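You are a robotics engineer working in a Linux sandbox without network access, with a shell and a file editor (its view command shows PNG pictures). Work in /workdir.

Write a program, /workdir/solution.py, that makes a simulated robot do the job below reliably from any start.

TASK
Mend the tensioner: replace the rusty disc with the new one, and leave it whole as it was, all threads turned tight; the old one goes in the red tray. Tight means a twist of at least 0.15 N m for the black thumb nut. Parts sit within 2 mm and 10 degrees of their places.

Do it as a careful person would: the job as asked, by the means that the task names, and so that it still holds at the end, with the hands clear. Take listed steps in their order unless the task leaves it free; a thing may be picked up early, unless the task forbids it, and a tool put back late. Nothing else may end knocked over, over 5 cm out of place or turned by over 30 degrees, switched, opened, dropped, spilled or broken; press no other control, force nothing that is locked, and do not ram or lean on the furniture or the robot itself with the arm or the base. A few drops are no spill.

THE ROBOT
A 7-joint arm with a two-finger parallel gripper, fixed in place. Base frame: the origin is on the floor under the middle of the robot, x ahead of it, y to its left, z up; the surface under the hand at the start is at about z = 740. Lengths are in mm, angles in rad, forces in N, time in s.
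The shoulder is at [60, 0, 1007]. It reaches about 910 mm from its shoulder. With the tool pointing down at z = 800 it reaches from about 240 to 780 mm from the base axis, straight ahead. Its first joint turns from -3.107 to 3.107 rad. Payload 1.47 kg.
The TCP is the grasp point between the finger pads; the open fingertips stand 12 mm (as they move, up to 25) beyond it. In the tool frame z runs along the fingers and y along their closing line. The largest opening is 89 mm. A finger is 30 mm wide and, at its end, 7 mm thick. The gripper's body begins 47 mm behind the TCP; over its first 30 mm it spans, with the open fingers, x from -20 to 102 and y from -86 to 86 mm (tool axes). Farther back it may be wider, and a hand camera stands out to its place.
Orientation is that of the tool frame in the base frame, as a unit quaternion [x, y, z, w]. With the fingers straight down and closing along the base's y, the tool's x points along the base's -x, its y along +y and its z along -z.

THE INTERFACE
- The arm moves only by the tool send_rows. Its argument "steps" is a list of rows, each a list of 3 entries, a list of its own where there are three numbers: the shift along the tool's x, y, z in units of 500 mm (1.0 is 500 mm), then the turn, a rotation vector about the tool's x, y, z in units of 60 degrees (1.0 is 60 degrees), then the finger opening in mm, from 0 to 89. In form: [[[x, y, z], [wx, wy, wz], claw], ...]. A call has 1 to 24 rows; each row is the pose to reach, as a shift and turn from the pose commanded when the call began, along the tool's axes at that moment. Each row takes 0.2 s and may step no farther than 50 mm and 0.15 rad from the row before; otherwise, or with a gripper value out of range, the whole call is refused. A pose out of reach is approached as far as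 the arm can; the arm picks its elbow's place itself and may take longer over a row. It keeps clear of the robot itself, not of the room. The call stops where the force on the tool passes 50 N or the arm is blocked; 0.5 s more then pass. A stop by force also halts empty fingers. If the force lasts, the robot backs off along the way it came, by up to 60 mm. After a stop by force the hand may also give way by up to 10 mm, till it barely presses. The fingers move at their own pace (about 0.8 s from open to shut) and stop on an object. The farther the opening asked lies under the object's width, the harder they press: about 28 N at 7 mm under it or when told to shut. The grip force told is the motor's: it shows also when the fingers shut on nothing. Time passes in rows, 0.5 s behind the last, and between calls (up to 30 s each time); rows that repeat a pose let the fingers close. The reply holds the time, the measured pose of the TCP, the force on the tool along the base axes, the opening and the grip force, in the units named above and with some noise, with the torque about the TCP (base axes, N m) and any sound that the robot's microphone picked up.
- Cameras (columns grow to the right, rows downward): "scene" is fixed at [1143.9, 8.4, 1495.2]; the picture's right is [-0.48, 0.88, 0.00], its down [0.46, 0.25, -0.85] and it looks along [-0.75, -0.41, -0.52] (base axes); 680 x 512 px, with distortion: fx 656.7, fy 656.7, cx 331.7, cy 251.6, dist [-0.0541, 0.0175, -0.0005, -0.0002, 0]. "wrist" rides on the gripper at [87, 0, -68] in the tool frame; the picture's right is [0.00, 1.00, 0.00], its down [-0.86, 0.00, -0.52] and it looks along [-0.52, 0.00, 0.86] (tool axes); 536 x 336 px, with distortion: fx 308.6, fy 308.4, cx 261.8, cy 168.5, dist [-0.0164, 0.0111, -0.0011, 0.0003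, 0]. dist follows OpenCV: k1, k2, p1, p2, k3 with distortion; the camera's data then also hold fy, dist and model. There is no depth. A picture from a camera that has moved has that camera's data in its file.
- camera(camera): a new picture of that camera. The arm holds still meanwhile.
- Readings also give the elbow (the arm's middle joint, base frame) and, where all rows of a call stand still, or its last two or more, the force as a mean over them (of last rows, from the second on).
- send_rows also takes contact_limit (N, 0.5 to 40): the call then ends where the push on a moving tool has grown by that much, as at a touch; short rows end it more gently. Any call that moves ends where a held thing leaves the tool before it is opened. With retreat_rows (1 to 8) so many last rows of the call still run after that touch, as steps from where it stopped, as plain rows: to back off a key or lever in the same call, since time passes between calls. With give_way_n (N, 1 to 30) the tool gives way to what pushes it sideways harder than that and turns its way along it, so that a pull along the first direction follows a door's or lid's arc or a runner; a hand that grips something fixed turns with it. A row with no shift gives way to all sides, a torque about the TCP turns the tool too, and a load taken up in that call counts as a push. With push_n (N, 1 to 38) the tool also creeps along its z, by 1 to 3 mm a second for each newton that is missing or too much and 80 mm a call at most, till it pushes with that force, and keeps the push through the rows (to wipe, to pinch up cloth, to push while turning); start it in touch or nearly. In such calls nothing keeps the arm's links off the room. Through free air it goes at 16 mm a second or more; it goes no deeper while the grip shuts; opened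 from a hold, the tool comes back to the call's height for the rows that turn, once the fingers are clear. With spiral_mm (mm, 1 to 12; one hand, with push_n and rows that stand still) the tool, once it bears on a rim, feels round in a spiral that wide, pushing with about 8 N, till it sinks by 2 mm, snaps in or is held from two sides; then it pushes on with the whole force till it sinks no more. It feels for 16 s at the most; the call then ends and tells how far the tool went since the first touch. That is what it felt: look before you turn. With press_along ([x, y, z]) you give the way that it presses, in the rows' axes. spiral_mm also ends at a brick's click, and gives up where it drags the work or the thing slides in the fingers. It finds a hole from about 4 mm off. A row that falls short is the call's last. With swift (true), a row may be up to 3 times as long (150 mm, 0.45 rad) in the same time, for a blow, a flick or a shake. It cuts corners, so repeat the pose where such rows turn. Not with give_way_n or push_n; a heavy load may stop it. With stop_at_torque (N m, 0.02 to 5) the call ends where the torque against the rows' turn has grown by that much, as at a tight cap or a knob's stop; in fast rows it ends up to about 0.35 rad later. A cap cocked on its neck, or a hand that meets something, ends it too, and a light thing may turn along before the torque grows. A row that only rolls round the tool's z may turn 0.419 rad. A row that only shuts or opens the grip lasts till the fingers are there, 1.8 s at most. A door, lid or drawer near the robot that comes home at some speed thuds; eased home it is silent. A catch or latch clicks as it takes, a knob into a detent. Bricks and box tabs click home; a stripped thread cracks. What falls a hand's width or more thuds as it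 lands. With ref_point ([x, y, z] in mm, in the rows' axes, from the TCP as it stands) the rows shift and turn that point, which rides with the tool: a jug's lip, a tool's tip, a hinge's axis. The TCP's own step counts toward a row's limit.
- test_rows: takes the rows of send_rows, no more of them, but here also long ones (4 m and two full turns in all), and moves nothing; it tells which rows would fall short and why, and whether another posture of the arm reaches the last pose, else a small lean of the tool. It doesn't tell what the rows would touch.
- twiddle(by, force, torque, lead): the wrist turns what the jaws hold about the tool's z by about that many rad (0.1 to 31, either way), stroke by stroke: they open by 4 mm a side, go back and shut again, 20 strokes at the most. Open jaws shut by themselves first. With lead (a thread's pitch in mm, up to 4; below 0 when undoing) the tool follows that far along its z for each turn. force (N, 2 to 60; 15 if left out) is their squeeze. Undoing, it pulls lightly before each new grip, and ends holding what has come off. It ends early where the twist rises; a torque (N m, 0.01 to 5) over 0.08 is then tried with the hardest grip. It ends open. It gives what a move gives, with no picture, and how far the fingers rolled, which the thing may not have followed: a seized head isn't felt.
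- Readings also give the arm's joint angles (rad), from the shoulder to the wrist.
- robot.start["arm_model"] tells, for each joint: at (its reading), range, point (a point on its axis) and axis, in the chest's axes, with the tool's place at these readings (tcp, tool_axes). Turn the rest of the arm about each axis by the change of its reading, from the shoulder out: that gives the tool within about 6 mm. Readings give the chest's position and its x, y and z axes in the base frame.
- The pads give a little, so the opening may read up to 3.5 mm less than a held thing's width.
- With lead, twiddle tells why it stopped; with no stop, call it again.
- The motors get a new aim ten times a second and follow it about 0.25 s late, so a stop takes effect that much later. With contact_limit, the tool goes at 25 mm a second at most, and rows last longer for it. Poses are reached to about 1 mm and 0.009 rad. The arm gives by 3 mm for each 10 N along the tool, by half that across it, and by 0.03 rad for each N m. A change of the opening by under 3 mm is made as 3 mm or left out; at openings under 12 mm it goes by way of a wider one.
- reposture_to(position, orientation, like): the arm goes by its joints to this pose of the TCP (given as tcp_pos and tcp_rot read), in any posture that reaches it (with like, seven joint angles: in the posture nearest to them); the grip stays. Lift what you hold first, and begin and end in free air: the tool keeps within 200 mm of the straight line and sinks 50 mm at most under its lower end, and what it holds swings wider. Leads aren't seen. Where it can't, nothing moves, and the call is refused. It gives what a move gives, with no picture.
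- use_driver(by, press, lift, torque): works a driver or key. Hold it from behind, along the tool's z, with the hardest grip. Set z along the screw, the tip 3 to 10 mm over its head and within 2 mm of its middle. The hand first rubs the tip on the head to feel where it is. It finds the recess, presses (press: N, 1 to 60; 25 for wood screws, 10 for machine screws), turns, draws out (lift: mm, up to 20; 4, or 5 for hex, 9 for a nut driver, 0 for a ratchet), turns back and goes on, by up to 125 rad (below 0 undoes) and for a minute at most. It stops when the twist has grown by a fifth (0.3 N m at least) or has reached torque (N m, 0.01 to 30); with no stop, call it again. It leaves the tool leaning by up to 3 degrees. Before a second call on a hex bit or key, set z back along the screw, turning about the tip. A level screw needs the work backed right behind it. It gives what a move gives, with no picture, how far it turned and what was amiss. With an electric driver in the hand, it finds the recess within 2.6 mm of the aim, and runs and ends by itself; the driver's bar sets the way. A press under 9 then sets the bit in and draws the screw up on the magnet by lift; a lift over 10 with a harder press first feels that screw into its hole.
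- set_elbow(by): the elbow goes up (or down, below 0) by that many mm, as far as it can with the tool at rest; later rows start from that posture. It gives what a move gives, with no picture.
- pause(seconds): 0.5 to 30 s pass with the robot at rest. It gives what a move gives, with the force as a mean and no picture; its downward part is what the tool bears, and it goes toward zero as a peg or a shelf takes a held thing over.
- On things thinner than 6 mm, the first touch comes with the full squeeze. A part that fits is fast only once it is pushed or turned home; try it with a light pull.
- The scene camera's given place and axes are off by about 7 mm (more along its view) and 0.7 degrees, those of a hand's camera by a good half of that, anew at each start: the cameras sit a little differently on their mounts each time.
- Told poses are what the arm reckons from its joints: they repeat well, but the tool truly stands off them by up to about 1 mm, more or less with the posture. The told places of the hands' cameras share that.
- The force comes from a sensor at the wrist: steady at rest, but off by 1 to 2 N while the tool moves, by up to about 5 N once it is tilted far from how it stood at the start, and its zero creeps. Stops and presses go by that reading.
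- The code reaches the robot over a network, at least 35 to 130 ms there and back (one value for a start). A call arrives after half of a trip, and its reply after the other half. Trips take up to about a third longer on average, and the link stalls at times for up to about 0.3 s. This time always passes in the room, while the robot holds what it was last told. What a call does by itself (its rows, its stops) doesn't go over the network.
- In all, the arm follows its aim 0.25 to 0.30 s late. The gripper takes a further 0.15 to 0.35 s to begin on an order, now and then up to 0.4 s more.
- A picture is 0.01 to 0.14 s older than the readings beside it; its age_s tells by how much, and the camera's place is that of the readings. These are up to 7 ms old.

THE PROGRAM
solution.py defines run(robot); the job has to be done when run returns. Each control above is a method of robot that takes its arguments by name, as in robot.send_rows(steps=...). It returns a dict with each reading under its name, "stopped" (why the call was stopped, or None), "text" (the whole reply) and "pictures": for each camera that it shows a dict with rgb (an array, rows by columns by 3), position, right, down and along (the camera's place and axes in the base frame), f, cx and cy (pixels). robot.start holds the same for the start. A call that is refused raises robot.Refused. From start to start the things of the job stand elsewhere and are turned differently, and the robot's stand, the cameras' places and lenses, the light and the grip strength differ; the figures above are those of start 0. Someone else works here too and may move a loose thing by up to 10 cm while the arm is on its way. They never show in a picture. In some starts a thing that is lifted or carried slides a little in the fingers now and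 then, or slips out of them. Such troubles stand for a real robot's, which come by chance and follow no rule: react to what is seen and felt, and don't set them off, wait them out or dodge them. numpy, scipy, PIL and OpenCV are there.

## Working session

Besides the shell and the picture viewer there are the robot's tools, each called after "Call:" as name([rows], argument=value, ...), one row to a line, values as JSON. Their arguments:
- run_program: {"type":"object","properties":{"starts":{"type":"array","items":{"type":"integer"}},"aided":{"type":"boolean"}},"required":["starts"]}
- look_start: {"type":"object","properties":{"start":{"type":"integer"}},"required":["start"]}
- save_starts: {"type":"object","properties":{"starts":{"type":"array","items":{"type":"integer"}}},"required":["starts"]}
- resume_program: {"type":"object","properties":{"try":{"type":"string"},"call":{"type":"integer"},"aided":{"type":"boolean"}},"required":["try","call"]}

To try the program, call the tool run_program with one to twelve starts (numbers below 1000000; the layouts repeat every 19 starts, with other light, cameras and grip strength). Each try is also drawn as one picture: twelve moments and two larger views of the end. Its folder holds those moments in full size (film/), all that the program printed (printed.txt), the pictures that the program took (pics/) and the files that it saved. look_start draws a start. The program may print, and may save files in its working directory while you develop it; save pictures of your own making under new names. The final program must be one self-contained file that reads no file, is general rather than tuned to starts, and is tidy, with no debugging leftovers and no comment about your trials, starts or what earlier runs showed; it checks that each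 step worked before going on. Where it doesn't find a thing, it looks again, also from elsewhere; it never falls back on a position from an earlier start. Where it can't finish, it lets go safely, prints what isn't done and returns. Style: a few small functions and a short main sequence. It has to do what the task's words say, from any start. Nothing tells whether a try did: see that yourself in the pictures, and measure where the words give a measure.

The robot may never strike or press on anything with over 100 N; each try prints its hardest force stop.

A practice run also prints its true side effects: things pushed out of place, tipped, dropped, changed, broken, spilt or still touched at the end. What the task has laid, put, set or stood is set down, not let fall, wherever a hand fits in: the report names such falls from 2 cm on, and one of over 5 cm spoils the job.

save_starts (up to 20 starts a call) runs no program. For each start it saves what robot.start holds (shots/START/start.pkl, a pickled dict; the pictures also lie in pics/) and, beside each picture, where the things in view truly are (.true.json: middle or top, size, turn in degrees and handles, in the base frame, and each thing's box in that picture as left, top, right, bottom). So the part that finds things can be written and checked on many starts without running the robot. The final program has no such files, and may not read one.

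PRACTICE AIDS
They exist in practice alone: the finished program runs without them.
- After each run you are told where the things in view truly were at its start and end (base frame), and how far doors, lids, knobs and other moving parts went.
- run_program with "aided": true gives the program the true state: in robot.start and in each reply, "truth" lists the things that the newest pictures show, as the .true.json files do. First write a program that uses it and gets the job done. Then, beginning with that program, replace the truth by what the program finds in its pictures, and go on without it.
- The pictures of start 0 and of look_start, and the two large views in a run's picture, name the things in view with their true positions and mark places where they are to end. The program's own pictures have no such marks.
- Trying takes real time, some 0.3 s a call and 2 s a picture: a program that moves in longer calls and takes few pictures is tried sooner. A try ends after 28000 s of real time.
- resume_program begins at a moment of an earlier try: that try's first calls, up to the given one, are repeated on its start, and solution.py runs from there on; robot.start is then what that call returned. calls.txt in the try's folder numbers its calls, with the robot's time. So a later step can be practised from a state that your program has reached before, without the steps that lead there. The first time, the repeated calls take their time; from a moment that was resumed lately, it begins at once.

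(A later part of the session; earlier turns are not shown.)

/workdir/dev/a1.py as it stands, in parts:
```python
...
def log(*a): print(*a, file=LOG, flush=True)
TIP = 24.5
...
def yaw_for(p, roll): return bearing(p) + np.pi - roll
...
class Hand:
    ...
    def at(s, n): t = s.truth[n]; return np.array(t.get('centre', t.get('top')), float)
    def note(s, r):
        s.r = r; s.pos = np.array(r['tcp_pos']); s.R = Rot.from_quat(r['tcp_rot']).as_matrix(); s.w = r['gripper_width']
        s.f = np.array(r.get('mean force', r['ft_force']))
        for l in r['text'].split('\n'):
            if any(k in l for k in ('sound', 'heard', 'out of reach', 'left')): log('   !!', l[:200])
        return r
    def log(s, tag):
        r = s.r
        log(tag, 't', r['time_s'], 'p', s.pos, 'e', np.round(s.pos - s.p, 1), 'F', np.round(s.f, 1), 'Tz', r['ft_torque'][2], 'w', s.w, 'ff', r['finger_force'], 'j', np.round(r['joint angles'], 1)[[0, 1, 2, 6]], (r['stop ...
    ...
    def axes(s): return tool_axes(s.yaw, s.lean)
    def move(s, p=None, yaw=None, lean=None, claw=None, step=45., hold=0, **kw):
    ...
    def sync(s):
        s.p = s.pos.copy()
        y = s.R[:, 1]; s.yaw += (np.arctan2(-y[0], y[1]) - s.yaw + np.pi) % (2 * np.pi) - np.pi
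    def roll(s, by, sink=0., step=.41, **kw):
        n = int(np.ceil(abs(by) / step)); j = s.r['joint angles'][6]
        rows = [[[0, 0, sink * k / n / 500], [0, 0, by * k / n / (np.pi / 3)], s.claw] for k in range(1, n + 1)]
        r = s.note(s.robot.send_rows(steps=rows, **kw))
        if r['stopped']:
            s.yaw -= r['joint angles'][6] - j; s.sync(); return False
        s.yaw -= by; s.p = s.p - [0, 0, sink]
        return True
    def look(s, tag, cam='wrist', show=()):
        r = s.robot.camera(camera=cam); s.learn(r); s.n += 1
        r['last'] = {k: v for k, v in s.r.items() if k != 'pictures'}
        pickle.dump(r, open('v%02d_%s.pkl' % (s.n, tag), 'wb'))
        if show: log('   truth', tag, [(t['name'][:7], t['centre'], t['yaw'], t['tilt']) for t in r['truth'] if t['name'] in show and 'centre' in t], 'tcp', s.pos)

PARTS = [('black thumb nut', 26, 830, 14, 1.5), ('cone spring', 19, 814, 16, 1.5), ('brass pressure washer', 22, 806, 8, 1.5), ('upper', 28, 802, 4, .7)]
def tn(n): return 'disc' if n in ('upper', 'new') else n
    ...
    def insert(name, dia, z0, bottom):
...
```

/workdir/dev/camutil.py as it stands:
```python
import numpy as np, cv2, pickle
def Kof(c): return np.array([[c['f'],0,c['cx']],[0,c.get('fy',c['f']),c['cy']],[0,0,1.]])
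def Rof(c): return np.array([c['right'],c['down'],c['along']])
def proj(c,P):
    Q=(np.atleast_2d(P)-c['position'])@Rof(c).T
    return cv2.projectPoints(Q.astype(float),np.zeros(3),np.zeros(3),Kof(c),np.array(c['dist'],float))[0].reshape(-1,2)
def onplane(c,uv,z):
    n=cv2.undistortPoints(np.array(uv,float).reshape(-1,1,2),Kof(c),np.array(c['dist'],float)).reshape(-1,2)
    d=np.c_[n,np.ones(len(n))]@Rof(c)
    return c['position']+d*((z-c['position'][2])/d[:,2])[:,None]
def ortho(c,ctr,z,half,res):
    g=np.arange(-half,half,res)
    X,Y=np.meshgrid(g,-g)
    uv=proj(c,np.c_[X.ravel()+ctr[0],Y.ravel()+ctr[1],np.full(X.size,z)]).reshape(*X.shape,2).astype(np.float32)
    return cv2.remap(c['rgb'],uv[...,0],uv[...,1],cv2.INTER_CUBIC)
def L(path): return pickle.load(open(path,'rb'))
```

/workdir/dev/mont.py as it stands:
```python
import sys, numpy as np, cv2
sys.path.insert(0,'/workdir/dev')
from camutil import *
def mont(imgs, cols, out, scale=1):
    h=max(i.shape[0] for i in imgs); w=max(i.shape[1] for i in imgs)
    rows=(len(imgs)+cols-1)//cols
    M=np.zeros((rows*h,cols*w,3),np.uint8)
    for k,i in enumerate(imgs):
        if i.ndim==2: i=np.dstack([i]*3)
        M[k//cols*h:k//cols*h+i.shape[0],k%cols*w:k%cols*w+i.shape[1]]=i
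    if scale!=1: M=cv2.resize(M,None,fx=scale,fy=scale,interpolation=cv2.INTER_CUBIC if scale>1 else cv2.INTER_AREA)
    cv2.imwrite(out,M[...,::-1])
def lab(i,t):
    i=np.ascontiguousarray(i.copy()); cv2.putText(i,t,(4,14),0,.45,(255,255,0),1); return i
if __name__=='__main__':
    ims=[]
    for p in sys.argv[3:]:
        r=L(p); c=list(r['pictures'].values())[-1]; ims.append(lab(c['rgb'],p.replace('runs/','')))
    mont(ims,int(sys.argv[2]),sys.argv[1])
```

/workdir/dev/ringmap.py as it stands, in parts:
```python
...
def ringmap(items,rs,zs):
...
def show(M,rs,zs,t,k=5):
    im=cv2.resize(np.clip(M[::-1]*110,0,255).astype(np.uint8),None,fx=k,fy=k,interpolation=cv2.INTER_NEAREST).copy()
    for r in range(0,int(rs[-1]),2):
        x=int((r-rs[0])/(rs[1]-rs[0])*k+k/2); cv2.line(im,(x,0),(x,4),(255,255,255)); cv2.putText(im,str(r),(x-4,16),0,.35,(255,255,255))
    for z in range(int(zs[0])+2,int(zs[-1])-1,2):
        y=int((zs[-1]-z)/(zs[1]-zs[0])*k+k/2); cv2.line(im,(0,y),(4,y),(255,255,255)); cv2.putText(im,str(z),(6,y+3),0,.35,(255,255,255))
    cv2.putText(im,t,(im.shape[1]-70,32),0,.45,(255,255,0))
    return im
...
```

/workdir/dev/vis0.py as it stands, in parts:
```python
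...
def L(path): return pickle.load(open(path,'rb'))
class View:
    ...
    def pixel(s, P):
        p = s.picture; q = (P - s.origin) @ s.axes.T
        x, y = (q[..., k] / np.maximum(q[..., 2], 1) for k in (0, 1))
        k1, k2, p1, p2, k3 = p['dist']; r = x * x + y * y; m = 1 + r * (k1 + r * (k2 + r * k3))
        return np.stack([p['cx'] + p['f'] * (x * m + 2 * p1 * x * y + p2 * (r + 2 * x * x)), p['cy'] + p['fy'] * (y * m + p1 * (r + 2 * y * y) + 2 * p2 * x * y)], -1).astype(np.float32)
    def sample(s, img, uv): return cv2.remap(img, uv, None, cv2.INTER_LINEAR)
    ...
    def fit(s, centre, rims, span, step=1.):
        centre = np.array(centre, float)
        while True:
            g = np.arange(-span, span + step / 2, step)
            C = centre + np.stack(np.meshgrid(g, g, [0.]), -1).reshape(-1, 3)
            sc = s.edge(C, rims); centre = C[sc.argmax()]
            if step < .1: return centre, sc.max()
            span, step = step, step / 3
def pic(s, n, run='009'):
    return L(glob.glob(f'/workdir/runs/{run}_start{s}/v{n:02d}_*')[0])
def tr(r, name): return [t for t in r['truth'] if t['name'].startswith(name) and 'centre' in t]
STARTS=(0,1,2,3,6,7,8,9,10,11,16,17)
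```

View /tmp/m.png

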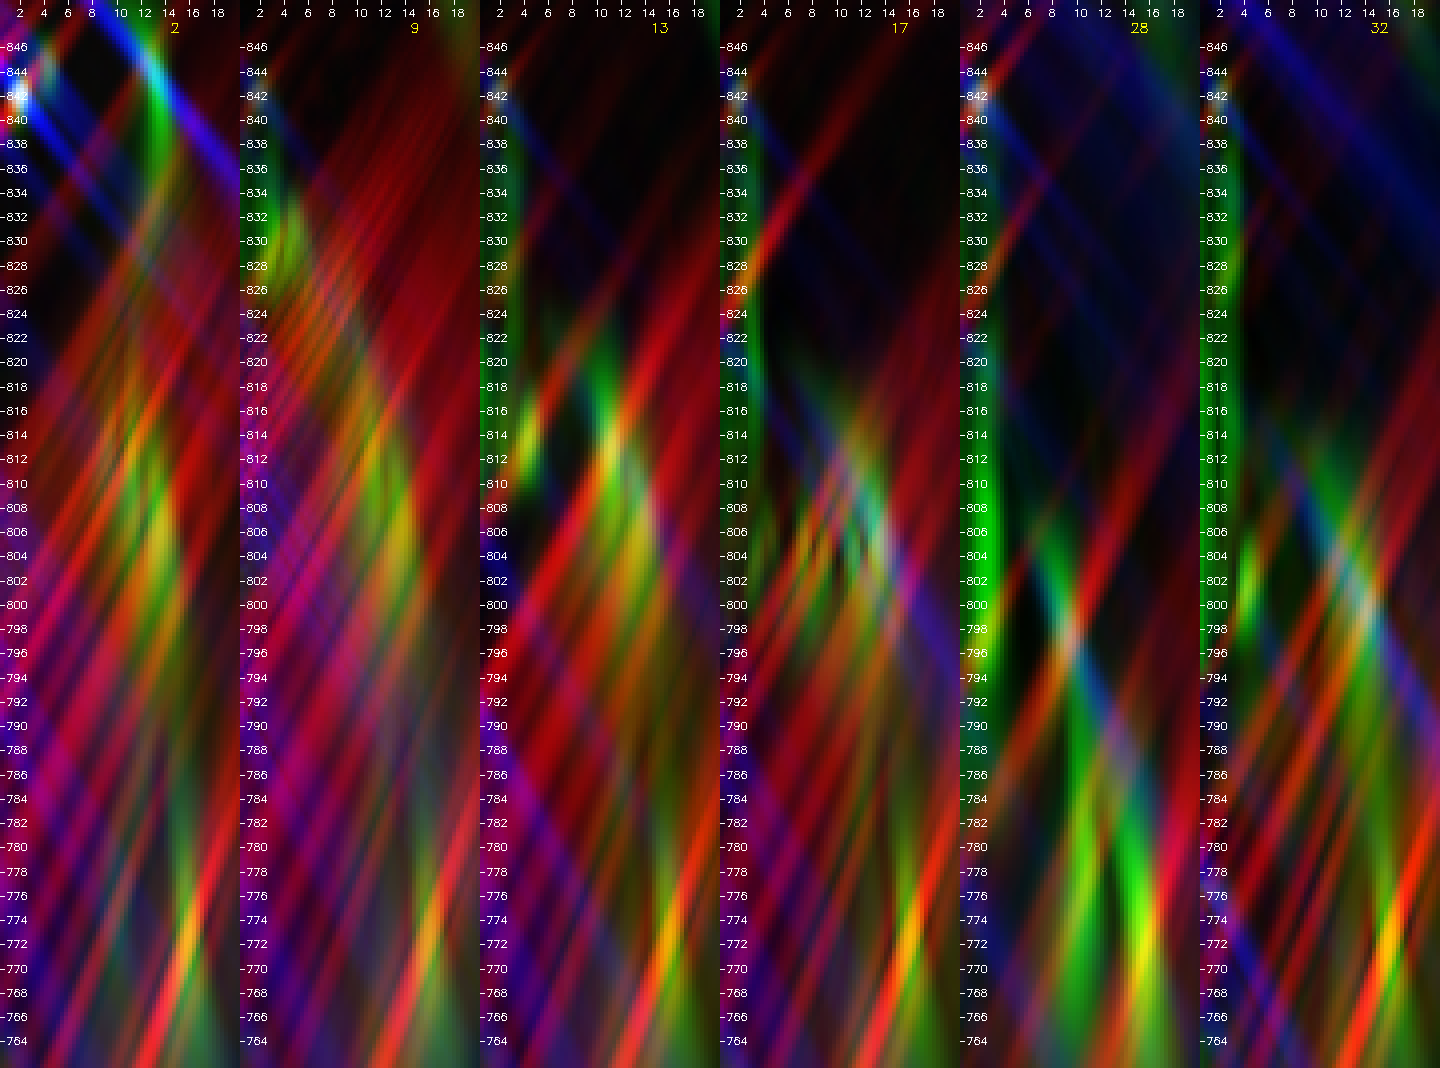

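```bash
cd /workdir && cat > dev/parts0.py <<'E'
import sys,os; sys.path.insert(0,'/workdir/dev')
from vis0 import *
from mont import mont,lab
from ringmap import ringmap,show
np.set_printoptions(precision=2,suppress=True,linewidth=200)
cal=L('/workdir/dev/cal009.pkl')
H=dict(nut=14,spring=16,washer=8,upper=4,new=4,rusty=4)
def kind(t):
    n=t['name']
    return 'nut' if n.startswith('black') else 'spring' if n.startswith('cone') else 'washer' if n.startswith('brass') else 'rusty' if n.startswith('rusty') else ('upper' if t['tilt']>90 else 'new') if n=='disc' else None
def samples():
    for s in STARTS:
        for f in sorted(glob.glob(f'/workdir/runs/009_start{s}/v*.pkl')):
            r=L(f)
            if 'wrist' not in r['pictures']: continue
            v=None
            for t in r['truth']:
                k=kind(t) if 'centre' in t else None
                if not k: continue
                c=np.array(t['centre'],float); c[2]-=H[k]/2
                if v is None: v=View(r['pictures']['wrist'],cal[s][:6])
                R=Rot.from_quat(r['last']['tcp_rot']).as_matrix(); q=R.T@(c-r['last']['tcp_pos'])
                where='hand' if c[2]>845 else 'stud' if c[2]>790 else 'rest'
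                yield s,os.path.basename(f)[:-4],k,where,v,c,q,r
M0=dict(nut=[(13,14,90,270,20),(13,0,-70,70,14),(4,14,0,330,10)],
 spring=[(9,1,-80,80,16),(6.5,15.5,90,270,16)],
 washer=[(11,8,0,345,24),(11,0,-70,70,10),(4,8,0,330,10)],
 upper=[(13.7,3.5,0,345,28),(4,2,0,330,10)],
 new=[(14,1,0,345,28),(4,4,0,330,10)],
 rusty=[(14,1,0,345,28),(4,4,0,330,10)])
if __name__=='__main__':
    items={}
    for s,f,k,where,v,c,q,r in samples():
        if where=='stud' or abs(q[0])>60 or abs(q[1])>70 or 'down' in f: continue
        if where=='rest' and (q[2]<45 or q[0]<-15): continue
        c2,sc=v.fit(c,M0[k],3,.5); items.setdefault((where,k),[]).append((v,c2,c2-c-[*(cal[s][6:]-tr(pic(s,2),'green')[0]['centre'][:2]),0]))
    rs=np.arange(.5,18,.25); zs=np.arange(-6,22,.25); ims=[]
    for w in ('rest','hand'):
        for k in H:
            it=items[w,k]; print(w,k,len(it),np.std([i[2] for i in it],0))
            ims.append(show(ringmap([i[:2] for i in it[:40]],rs,zs),rs,zs,w+k[:3],4))
    mont(ims,6,'/tmp/m.png')
E
python dev/parts0.py
```

```text
rest nut 32 [0.64 0.54 0.  ]
rest spring 33 [1.28 0.95 0.  ]
rest washer 48 [0.68 0.45 0.  ]
rest upper 17 [0.86 0.53 0.  ]
rest new 21 [0.57 0.45 0.  ]
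rest rusty 11 [0.63 0.34 0.  ]
hand nut 34 [0.71 0.56 0.  ]
hand spring 38 [1.01 0.56 0.  ]
hand washer 38 [0.49 0.41 0.  ]
hand upper 36 [0.47 0.56 0.  ]
hand new 22 [0.65 0.5  0.  ]
hand rusty 22 [0.66 0.42 0.  ]
```

View /tmp/m.png

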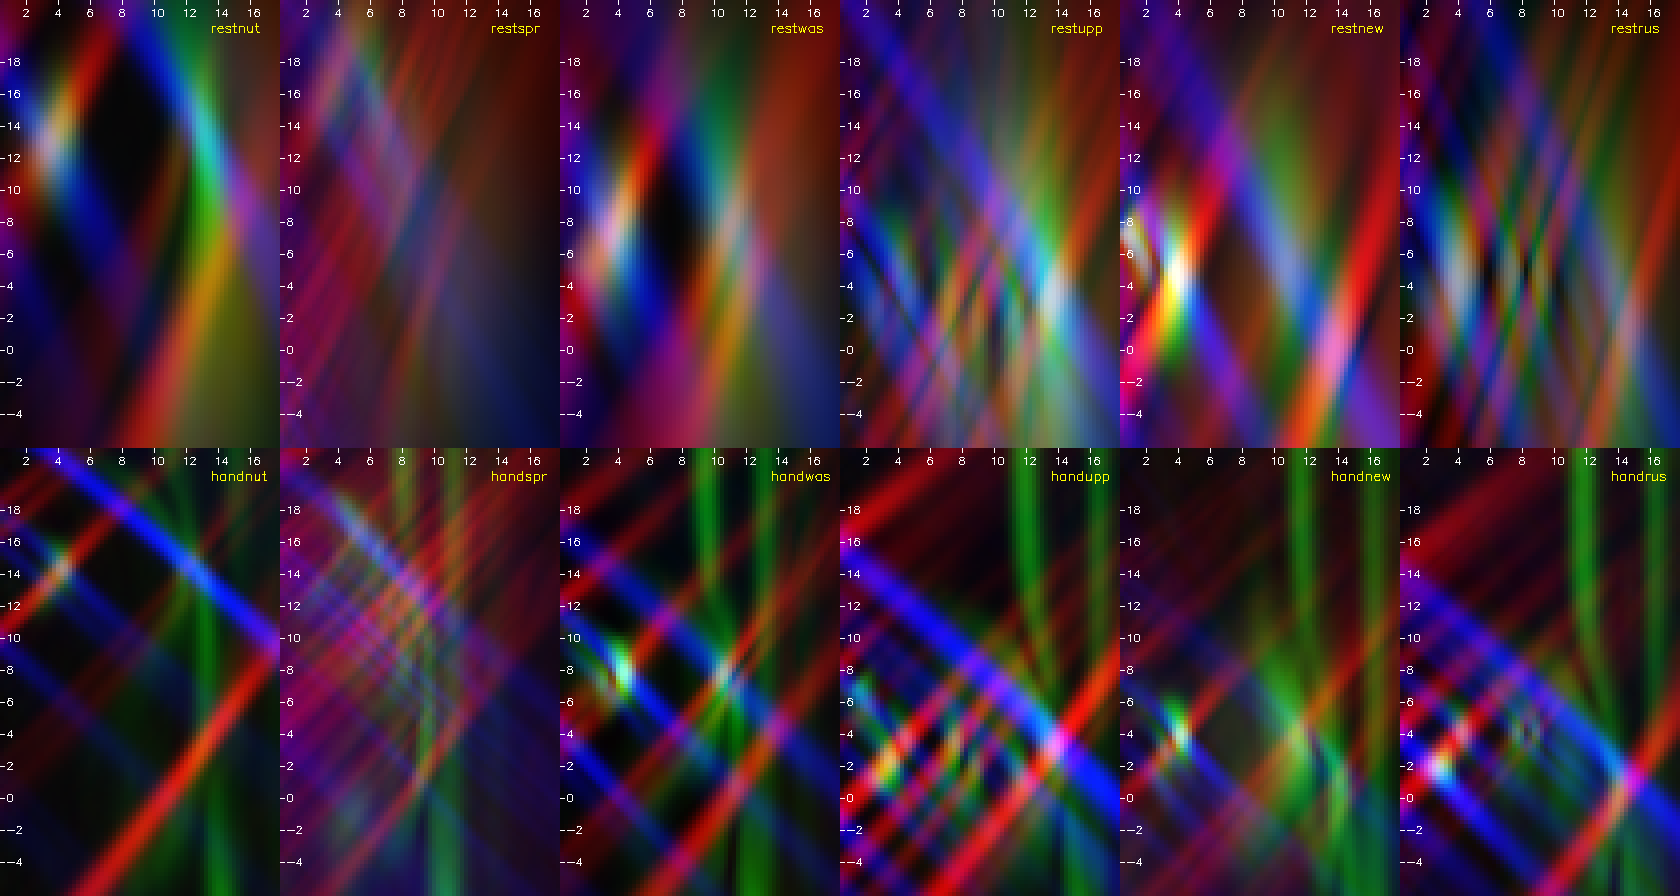

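```bash
cd /workdir && cat > /tmp/a.py <<'E'
import sys; sys.path.insert(0,'/workdir/dev')
from parts0 import *
def chroma(v):
    t=np.log(cv2.GaussianBlur(v.rgb,(0,0),1.)+8)
    c=np.dstack([t[...,0]-t[...,1],t[...,2]-t[...,1],t[...,1]])
    return c-np.median(c.reshape(-1,3),0)
def ring(v,c,rs,h):
    a=np.linspace(0,6.28,24); P=c+np.stack([np.outer(rs,np.cos(a)),np.outer(rs,np.sin(a)),np.full((len(rs),24),h)],-1)
    uv=v.pixel(P); ok=(uv>2).all() and (uv<np.array(v.rgb.shape[1::-1])-3).all()
    return v.sample(chroma(v),uv).reshape(-1,3) if ok else None
def rep(k,x): x=np.array(x); print(k,len(x),'min',x.min(0),'p5',np.percentile(x,5,axis=0),'med',np.median(x,0),'max',x.max(0))
D={}
for s in range(19):
    r=L(f'shots/{s}/start.pkl'); v=View(r['pictures']['scene'])
    import json
    T=json.load(open(glob.glob(f'shots/{s}/pics/*scene*.true.json')[0]))
    T=T if isinstance(T,list) else T['things']
    if s==0: print([t['name'] for t in T])
    for t in T:
        c=np.array(t.get('centre',t.get('top',[0,0,0])),float)
        for nm,z,rs in (('green',770,[26,32]),('red',746,[10,25]),('board',748,[20,45]),('shirt',750,[20,40]),('scarf',760,[20,40])):
            if nm in t['name']:
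                x=ring(v,np.r_[c[:2],z],np.array(rs),0)
                if x is not None: D.setdefault('scene '+nm,[]).append(np.median(x,0))
seen=set()
for s,f,k,where,v,c,q,r in samples():
    if (s,f) not in seen:
        seen.add((s,f))
        for t in tr(r,'green'):
            if any(w in f for w in ('cal','survey','stud')):
                x=ring(v,np.r_[t['centre'][:2],770],np.array([28,34]),0)
                if x is not None: D.setdefault('wrist green',[]).append(np.median(x,0))
    if where=='stud' or 'down' in f: continue
    if where=='rest' and (abs(q[0])>100 or abs(q[1])>100 or q[2]<45 or q[0]<-15): continue
    c2,sc=v.fit(c,M0[k],3,.5)
    x=ring(v,c2,np.array([5.5,7,8.5]),H[k] if k!='spring' else 8); o=ring(v,c2,np.array([24.]),H[k]/2)
    if x is not None and o is not None:
        D.setdefault(where+' '+k,[]).append(np.r_[np.median(x,0)-[0,0,np.median(o[:,2])*(where=='rest')],x[:,2].std(),sc])
        if where=='rest' and k in('new','rusty'): D.setdefault('around '+k,[]).append(np.median(o,0))
for k in sorted(D): rep(k,D[k])
E
python /tmp/a.py
```

```text
['green service block', 'disc', 'disc', 'brass pressure washer', 'cone spring', 'black thumb nut', 'rusty disc', 'red tray', 'peg board']
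around new 21 min [ 0.12 -0.25 -0.13] p5 [ 0.12 -0.24 -0.12] med [ 0.13 -0.17 -0.05] max [ 0.15 -0.16  0.05]
around rusty 11 min [ 0.67 -0.02 -0.66] p5 [ 0.67 -0.02 -0.65] med [ 0.72 -0.01 -0.57] max [ 0.74 -0.   -0.27]
hand new 22 min [-0.04  0.01 -0.66  0.19  1.2 ] p5 [-0.04  0.02 -0.61  0.19  1.22] med [-0.02  0.04  0.06  0.31  1.34] max [-0.01  0.05  0.51  0.47  1.58]
hand nut 34 min [-0.08 -0.02 -1.36  0.03  0.91] p5 [-0.08 -0.02 -1.09  0.03  1.03] med [-0.07 -0.   -0.93  0.04  1.17] max [-0.06  0.01 -0.82  0.09  1.36]
hand rusty 22 min [ 0.34 -0.47 -1.21  0.08  1.24] p5 [ 0.34 -0.46 -1.02  0.08  1.27] med [ 0.37 -0.42 -0.83  0.09  1.39] max [ 0.39 -0.39 -0.66  0.12  1.49]
hand spring 38 min [-0.1  -0.04 -1.04  0.22  0.95] p5 [-0.08 -0.03 -0.8   0.23  1.04] med [-0.05 -0.01 -0.59  0.29  1.39] max [-0.02  0.01 -0.36  0.4   1.86]
hand upper 36 min [-0.14  0.07 -1.27  0.14  1.57] p5 [-0.14  0.07 -0.98  0.15  1.61] med [-0.13  0.08 -0.87  0.16  1.75] max [-0.12  0.09 -0.75  0.19  1.89]
hand washer 38 min [ 0.17 -0.75 -0.45  0.05  1.3 ] p5 [ 0.17 -0.74 -0.19  0.05  1.34] med [ 0.18 -0.72 -0.08  0.06  1.5 ] max [ 0.18 -0.71  0.02  0.07  1.65]
rest new 21 min [-0.05  0.02  0.24  0.09  1.62] p5 [-0.04  0.02  0.28  0.09  1.63] med [0.01 0.05 0.69 0.19 1.76] max [0.04 0.08 0.83 0.36 1.88]
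rest nut 32 min [-0.07 -0.01 -0.76  0.01  1.25] p5 [-0.07  0.01 -0.75  0.01  1.32] med [-0.06  0.02 -0.69  0.02  1.49] max [-0.06  0.03 -0.57  0.05  1.68]
rest rusty 11 min [ 0.42 -0.49 -0.02  0.03  1.08] p5 [ 0.42 -0.49 -0.    0.03  1.1 ] med [ 0.43 -0.48  0.08  0.05  1.2 ] max [ 0.44 -0.46  0.09  0.05  1.32]
rest spring 33 min [-0.04  0.01 -0.45  0.19  0.85] p5 [-0.04  0.02 -0.43  0.2   0.93] med [-0.04  0.02 -0.36  0.24  1.03] max [-0.03  0.03 -0.3   0.32  1.17]
rest upper 20 min [-0.14  0.01 -0.84  0.03  0.15] p5 [-0.14  0.07 -0.84  0.1   1.23] med [-0.13  0.09 -0.73  0.13  1.65] max [0.   0.12 0.02 0.19 1.97]
rest washer 48 min [ 0.17 -0.75 -0.22  0.01  1.33] p5 [ 0.17 -0.75 -0.18  0.01  1.38] med [ 0.18 -0.73 -0.07  0.02  1.46] max [ 0.19 -0.7   0.19  0.03  1.66]
scene board 6 min [ 0.16 -0.27 -0.17] p5 [ 0.16 -0.27 -0.17] med [ 0.17 -0.26  0.02] max [ 0.19 -0.23  0.12]
scene green 19 min [-0.26 -0.09 -0.59] p5 [-0.25 -0.09 -0.56] med [-0.22 -0.07 -0.4 ] max [-0.   -0.   -0.08]
scene red 34 min [ 0.73 -0.06 -0.85] p5 [ 0.75 -0.06 -0.85] med [ 0.83 -0.04 -0.71] max [ 0.93 -0.   -0.5 ]
scene shirt 5 min [ 0.22 -0.7   0.08] p5 [ 0.22 -0.7   0.08] med [ 0.23 -0.6   0.15] max [ 0.24 -0.54  0.21]
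wrist green 132 min [-0.24 -0.07 -0.55] p5 [-0.23 -0.07 -0.46] med [-0.21 -0.06 -0.37] max [-0.11 -0.01  0.07]
```

```bash
cd /workdir && grep -n camera runs/009_start7/calls.txt | sed -n 26,30p; sed -n 1,/^def\ run/p dev/a1.py | head -n -1 > /tmp/head.py; cat /tmp/head.py - > solution.py <<'E'
def run(robot):
    h = Hand(robot); h.p = h.pos.copy(); h.lean = 0.; h.yaw = 0.; h.sync(); h.claw = 17
    h.lean = -np.arcsin(-h.R[:2, 2] @ h.R[:2, 0] / np.linalg.norm(h.R[:2, 0])) if False else 0.
    Rz = Rot.from_euler('z', -h.yaw).as_matrix() @ h.R; h.lean = float(np.arcsin(Rz[0, 2])); log('lean', h.lean, np.round(h.axes() - h.R, 3).ravel())
    h.look('first', show=['disc', 'green service block'])
    b = h.at('green service block')[:2]; dz = .6; ROLL = -2.3
    front = np.array([-1., 0.]); side = np.array([-front[1], front[0]])
    spots = [b + front * 108 + side * k for k in (-84, -28, 28, 84)]
    def tests(name, off):
        top = np.array([*b, 842 + dz]) - off
        X = h.axes()[:2, 0]; X = X / np.linalg.norm(X); Y = h.axes()[:2, 1]
        for dx, dy in [(1.2, 0), (-1.2, 0), (0, 1.2), (0, -1.2), (2, 0), (-2, 0), (0, 2), (3, 0), (-2.2, -2.2)]:
            t = top + np.r_[dx * X + dy * Y, 0]
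            h.move(t + [0, 0, 10]); h.move(t + [0, 0, 3]); a = h.pos - top
            deep = 10 if name[0:2] != 'bl' else 8
            ok = h.move(t - [0, 0, deep], step=3, contact_limit=6, hold=1); e = h.pos - top
            log('TEST', name, (dx, dy), 'from', np.round([a[:2] @ X, a[:2] @ Y], 1), 'to', np.round([e[:2] @ X, e[:2] @ Y, e[2]], 1), np.round(h.f, 1), ok)
            if e[2] > -4.5:
                t0 = h.r['time_s']
                r = h.note(robot.send_rows(steps=[[[0, 0, 0], [0, 0, 0], h.claw]] * 2, push_n=8, spiral_mm=4)); e = h.pos - top
                log('TEST    spiral', round(r['time_s'] - t0, 1), np.round([e[:2] @ X, e[:2] @ Y, e[2]], 1), np.round(h.f, 1), r['stopped'], {k: v for k, v in r.items() if k not in h.keys})
                h.sync()
            h.move(h.p * [1, 1, 0] + [0, 0, top[2] + 20], step=10); h.look('test', show=[tn(name)])
    h.keys = set(h.note(robot.pause(seconds=.5)))
    def insert(name, dia, z0, bottom):
        off = h.axes() @ bottom
        top = np.array([*b, 842 + dz]) - off
        h.move(top + [0, 0, 25]); tests(name, off); h.move(top + [0, 0, 25])
        h.move(top + [0, 0, 3], step=20)
        goal = np.array([*b, z0 + dz - 2]) - off
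        for i in range(4):
            h.move(goal, step=4, contact_limit=6, hold=1); h.log('down')
            if h.pos[2] < goal[2] + 3.5: break
        h.look('seated', show=[tn(name)])
    insert('new', 28, 798, np.array([0, 0, TIP - 5.5]) + h.axes().T @ [0, 0, -2])
    h.move(claw=38); h.move([*h.p[:2], 890], step=25); h.move(lean=0.); h.roll(ROLL)
    for (name, dia, z0, ht, up), q in list(zip(PARTS, spots))[::-1]:
        for i in range(3):
            h.move([*q, 890], yaw_for(q, ROLL), claw=dia + 10); h.move([*q, 820]); h.look('repick', show=[tn(name)]); q = h.at(name)[:2]
            h.move([*q, 772]); h.move([*q, 760], step=2, contact_limit=3); z = h.pos[2]; h.look('low', show=[tn(name)]); h.move([*q, z + .7], claw=dia - 11); h.log('grip'); z = h.pos[2]
            h.move([*q, 892], step=35)
            if abs(h.w - dia) < 3: break
            h.look('again'); q = h.at(name)[:2]
        h.move([*b, 892], yaw_for(b, ROLL))
        insert(name, dia, z0 if z0 < 830 else 836.5, np.array([0, 0, z - 740 - dz]))
        if z0 < 830: h.move(claw=dia + 10); h.move([*b, 890], step=25)
    for k in range(12):
        ok = h.roll(4.6, 4.6 / 2 / np.pi if k else 0, step=.41 if k < 7 else .2, stop_at_torque=.1); h.log('screw')
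        if not ok: break
        h.move(claw=36); h.roll(-4.6); h.move(claw=15)
    h.look('tight', show=['black thumb nut'])
    h.move(claw=36); h.roll(-1.5 - h.r['joint angles'][6]); h.move(claw=15); h.log('regrip')
    for k in range(14):
        h.roll(.1); h.log('step'); a = h.r['ft_torque'][2]; r = h.note(robot.pause(seconds=.6)); log('   TZ', a, r['ft_torque'][2], [k for k in r if 'mean' in k]); h.look('tight', show=['black thumb nut'])
    h.move(claw=36); h.move(claw=15); h.log('regrip')
    for k in range(12):
        h.roll(-.1); h.log('undo'); h.look('tight', show=['black thumb nut'])
    h.move(claw=36)
    r = h.note(robot.twiddle(by=2, torque=.2, lead=1)); log(r['text']); h.look('tight', show=['black thumb nut'])
    h.sync(); h.move(h.p + [0, 0, 40])
E
```

```text
120:120 161.9 s camera
125:125 166.9 s camera
127:127 168.6 s camera
130:130 173.1 s camera
137:137 181.0 s camera
```

Call:
resume_program(try="009_start7", call=126, aided=true)

```text
start 7: the program crashed; ended at 264 s after 62 calls; force stops 0; side effects: none; picture: runs/010_start7/film.png
truly, at the start (base frame, mm): green service block middle [623.0, 146.0, 791.0], turned -104.0 degrees; disc middle [531.0, 345.0, 760.0], turned 69.0 degrees; disc middle [623.0, 146.0, 804.0], turned -104.0 degrees; brass pressure washer middle [623.0, 146.0, 810.0], turned -104.0 degrees; cone spring middle [623.0, 146.0, 822.0], turned -104.0 degrees; black thumb nut middle [623.0, 146.0, 837.0], turned -104.0 degrees; rusty disc middle [623.0, 146.0, 800.0], turned -104.0 degrees; red tray top [551.0, -34.0, 744.0], turned -69.0 degrees; red tray middle [551.0, -34.0, 751.0], turned -69.0 degrees
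truly, at the end (base frame, mm): green service block middle [623.0, 146.0, 791.0], turned -104.0 degrees; disc middle [623.0, 146.0, 800.0], turned 69.0 degrees; brass pressure washer middle [515.0, 119.0, 744.0], turned -104.0 degrees; cone spring middle [515.0, 175.0, 748.0], turned -98.0 degrees; black thumb nut middle [515.0, 230.0, 747.0], turned 121.0 degrees; rusty disc middle [551.0, -34.0, 746.0], turned -122.0 degrees; red tray top [551.0, -34.0, 744.0], turned -69.0 degrees; red tray middle [551.0, -34.0, 751.0], turned -69.0 degrees; tensioner leaflet middle [827.0, 69.0, 873.0], turned -87.0 degrees; peg board middle [581.0, 391.0, 752.0], turned -111.0 degrees; yellow t-shirt middle [672.0, -294.0, 748.0], its own corners (two of the hem, then the upper outer ends) [[738.0, -173.0, 742.0], [731.0, -174.0, 756.0], [809.0, -274.0, 749.0], [818.0, -285.0, 750.0]], the middle of its top edge [576.0, -196.0, 763.0], 32% lying open
Traceback (most recent call last):
  File "solution.py", line 125, in run
    h.move([*q, 890], yaw_for(q, ROLL), claw=dia + 10); h.move([*q, 820]); h.look('repick', show=[tn(name)]); q = h.at(name)[:2]
    ~~~~~~^^^^^^^^^^^^^^^^^^^^^^^^^^^^^^^^^^^^^^^^^^^^
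  File "solution.py", line 62, in move
    if np.linalg.norm(s.pos - s.p) > 8: s.log('SHORT'); s.sync(); raise Trouble('short')
                                                                  ^^^^^^^^^^^^^^^^^^^^^^
<run_path>.Trouble: short
```

```bash
cd /workdir && grep -v "   stop" runs/010_start7/log.txt | cut -c1-330
```

```text
lean -0.0025207368106373368 [-0.     0.     0.001  0.    -0.    -0.001  0.     0.001 -0.   ]
   truth first [('green s', [623.0, 146.0, 791.0], -104.0, 0), ('disc', [623.0, 146.0, 869.0], 69.0, 0), ('disc', [515.0, 63.0, 742.0], -110.0, 180)] tcp [622.3 147.1 888.7]
TEST new (1.2, 0) from [1.3 1. ] to [ 0.8  0.8 -0.1] [-0.5  0.1  0.2] False
TEST    spiral 5.1 [ -0.1   0.  -44.1] [-1.6 -0.1  2.7] stopped in row 2: it sank and bears again, or is held from two sides; the commanded pose is now the measured one {"joints allow a turn about the tool's z of": [4.014, -3.142], 'the tool went since the first touch': [-1.8, 0.0, -43.8], 'stopped in row 2': 'it sank and bears 
   truth test [('disc', [623.0, 146.0, 864.0], 69.0, 0), ('disc', [515.0, 63.0, 742.0], -110.0, 180)] tcp [623.  146.3 884. ]
TEST new (-1.2, 0) from [-1.2 -0. ] to [ -0.8  -0.  -10. ] [-0.1  0.  -0.2] True
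   truth test [('disc', [622.0, 146.0, 864.0], 69.0, 0), ('disc', [515.0, 63.0, 742.0], -110.0, 180)] tcp [621.9 145.7 883.9]
TEST new (0, 1.2) from [-0.1  1. ] to [-0.1  0.6 -1. ] [-0.7  0.1 -0.1] False
TEST    spiral 5.1 [ -0.1  -0.3 -44.2] [-1.4  0.1  2.6] stopped in row 2: it sank and bears again, or is held from two sides; the commanded pose is now the measured one {"joints allow a turn about the tool's z of": [4.014, -3.142], 'the tool went since the first touch': [-0.7, 0.6, -43.0], 'stopped in row 2': 'it sank and bears 
   truth test [('disc', [623.0, 146.0, 864.0], 69.0, 0), ('disc', [515.0, 63.0, 742.0], -110.0, 180)] tcp [622.6 146.  884. ]
TEST new (0, -1.2) from [-0.5 -1. ] to [ 0.1 -0.9 -9.7] [-0.1 -0.2 -0.3] True
   truth test [('disc', [622.0, 147.0, 864.0], 69.0, 0), ('disc', [515.0, 63.0, 742.0], -110.0, 180)] tcp [622.  146.7 883.7]
TEST new (2, 0) from [1.7 0.2] to [ 2.6  0.5 -0.2] [ 0.2 -0.1  0.4] False
TEST    spiral 9.1 [ -0.3  -1.2 -44.4] [ 0.1 -0.1  5. ] stopped in row 2: it sank and bears again, or is held from two sides; the commanded pose is now the measured one {"joints allow a turn about the tool's z of": [4.014, -3.316], 'the tool went since the first touch': [-3.8, -0.8, -44.2], 'stopped in row 2': 'it sank and bears
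   truth test [('disc', [622.0, 147.0, 864.0], 69.0, 0), ('disc', [515.0, 63.0, 742.0], -110.0, 180)] tcp [621.4 146.4 883.4]
TEST new (-2, 0) from [-2.5 -0. ] to [-1.4 -0.3 -9.9] [1.7 2.1 1. ] True
   truth test [('disc', [621.0, 145.0, 864.0], 69.0, 0), ('disc', [515.0, 63.0, 742.0], -110.0, 180)] tcp [620.7 144.5 883.3]
TEST new (0, 2) from [0.2 2.1] to [ 0.5  2.1 -0.8] [ 0.1 -0.1  0.6] False
TEST    spiral 9.5 [ -0.1  -0.7 -44.6] [-0.2 -0.5  5.1] stopped in row 2: it sank and bears again, or is held from two sides; the commanded pose is now the measured one {"joints allow a turn about the tool's z of": [4.014, -3.316], 'the tool went since the first touch': [-2.7, 1.8, -44.0], 'stopped in row 2': 'it sank and bears 
   truth test [('disc', [622.0, 147.0, 864.0], 69.0, 0), ('disc', [515.0, 63.0, 742.0], -110.0, 180)] tcp [621.3 146.2 883.1]
TEST new (3, 0) from [ 2.5 -0.6] to [ 2.3 -0.7 -0.6] [ 0.2 -0.1  0.4] False
TEST    spiral 6.4 [ -0.5  -0.4 -44.6] [-0.7 -0.3  3.8] stopped in row 2: it sank and bears again, or is held from two sides; the commanded pose is now the measured one {"joints allow a turn about the tool's z of": [4.014, -3.316], 'the tool went since the first touch': [-2.9, -1.8, -44.0], 'stopped in row 2': 'it sank and bears
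   truth test [('disc', [622.0, 146.0, 865.0], 69.0, 0), ('disc', [515.0, 63.0, 742.0], -110.0, 180)] tcp [620.8 146.  883.6]
TEST new (-2.2, -2.2) from [-3.1 -2.4] to [-1.6 -1.3 -8.2] [4.1 0.2 1.4] True
   truth test [('disc', [619.0, 147.0, 864.0], 69.0, 0), ('disc', [515.0, 63.0, 742.0], -110.0, 180)] tcp [617.7 146.6 882.9]
down t 256.2 p [622.7 146.1 818.8] e [-0.3  0.1  0. ] F [-0.7  0.3  0.2] Tz -0.01 w 28.1 ff 27.7 j [ 0.3  0.5 -0.  -0.4] stopped in row 14: the force on the tool changed by as much as was asked; the commanded po
   truth seated [('disc', [623.0, 146.0, 800.0], 69.0, 0), ('disc', [515.0, 63.0, 742.0], -110.0, 180)] tcp [622.7 146.1 818.8]
   !! out of reach, approached as far as the arm can: row 9 (row 9: joint 7 at its end (1 is at the shoulder); short by 4.0 mm and 0.192 rad)
SHORT t 264.3 p [600.5 128.7 889.2] e [31.5 24.7 -0.8] F [ 0.  -0.2 -0.1] Tz -0.01 w 37.5 ff 0.0 j [-0.7  1.6  1.9 -3.1] 
```

```bash
cd /workdir && sed -i 's/h.yaw = 0.; h.sync()/h.yaw = yaw_for(h.pos, 0); h.sync()/; s/h.move(top + \[0, 0, 25\]); tests(name, off); h.move(top + \[0, 0, 25\])/h.move(top + [0, 0, 25]); name == "new" or tests(name, off); h.move(top + [0, 0, 25])/; s/\[(1.2, 0), (-1.2, 0), (0, 1.2), (0, -1.2), (2, 0), (-2, 0), (0, 2), (3, 0), (-2.2, -2.2)\]/[(1.2, 0), (-1.2, 0), (0, 2), (2.5, 0), (-2.5, 0), (0, -2.5)]/; s/, {k: v for k, v in r.items() if k not in h.keys})/, r.get("the tool went since the first touch"))/' solution.py && grep -c "yaw_for(h.pos, 0)" solution.py
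```

```text
1
```

Call:
resume_program(try="009_start7", call=126, aided=true)

```text
start 7: the program crashed; ended at 461 s after 208 calls; force stops 0; side effects: tension nut is still touched; picture: runs/011_start7/film.png
truly, at the start (base frame, mm): green service block middle [623.0, 146.0, 791.0], turned -104.0 degrees; disc middle [531.0, 345.0, 760.0], turned 69.0 degrees; disc middle [623.0, 146.0, 804.0], turned -104.0 degrees; brass pressure washer middle [623.0, 146.0, 810.0], turned -104.0 degrees; cone spring middle [623.0, 146.0, 822.0], turned -104.0 degrees; black thumb nut middle [623.0, 146.0, 837.0], turned -104.0 degrees; rusty disc middle [623.0, 146.0, 800.0], turned -104.0 degrees; red tray top [551.0, -34.0, 744.0], turned -69.0 degrees; red tray middle [551.0, -34.0, 751.0], turned -69.0 degrees
truly, at the end (base frame, mm): green service block middle [615.0, 144.0, 791.0], turned -106.0 degrees; disc middle [615.0, 144.0, 800.0], turned 57.0 degrees; disc middle [615.0, 144.0, 804.0], turned -105.0 degrees; brass pressure washer middle [615.0, 144.0, 810.0], turned -105.0 degrees; cone spring middle [615.0, 144.0, 822.0], turned -105.0 degrees; black thumb nut middle [619.0, 151.0, 870.0], turned 107.0 degrees; rusty disc middle [551.0, -34.0, 746.0], turned -122.0 degrees; red tray top [551.0, -34.0, 744.0], turned -69.0 degrees; tensioner leaflet middle [827.0, 69.0, 873.0], turned -87.0 degrees; red tray middle [551.0, -34.0, 751.0], turned -69.0 degrees; peg board middle [581.0, 391.0, 752.0], turned -111.0 degrees
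Traceback (most recent call last):
  File "solution.py", line 131, in run
    insert(name, dia, z0 if z0 < 830 else 836.5, np.array([0, 0, z - 740 - dz]))
    ~~~~~~^^^^^^^^^^^^^^^^^^^^^^^^^^^^^^^^^^^^^^^^^^^^^^^^^^^^^^^^^^^^^^^^^^^^^^
  File "solution.py", line 114, in insert
    h.move(top + [0, 0, 25]); name == "new" or tests(name, off); h.move(top + [0, 0, 25])
                                                                 ~~~~~~^^^^^^^^^^^^^^^^^^
  File "solution.py", line 62, in move
    if np.linalg.norm(s.pos - s.p) > 8: s.log('SHORT'); s.sync(); raise Trouble('short')
                                                                  ^^^^^^^^^^^^^^^^^^^^^^
<run_path>.Trouble: short
```

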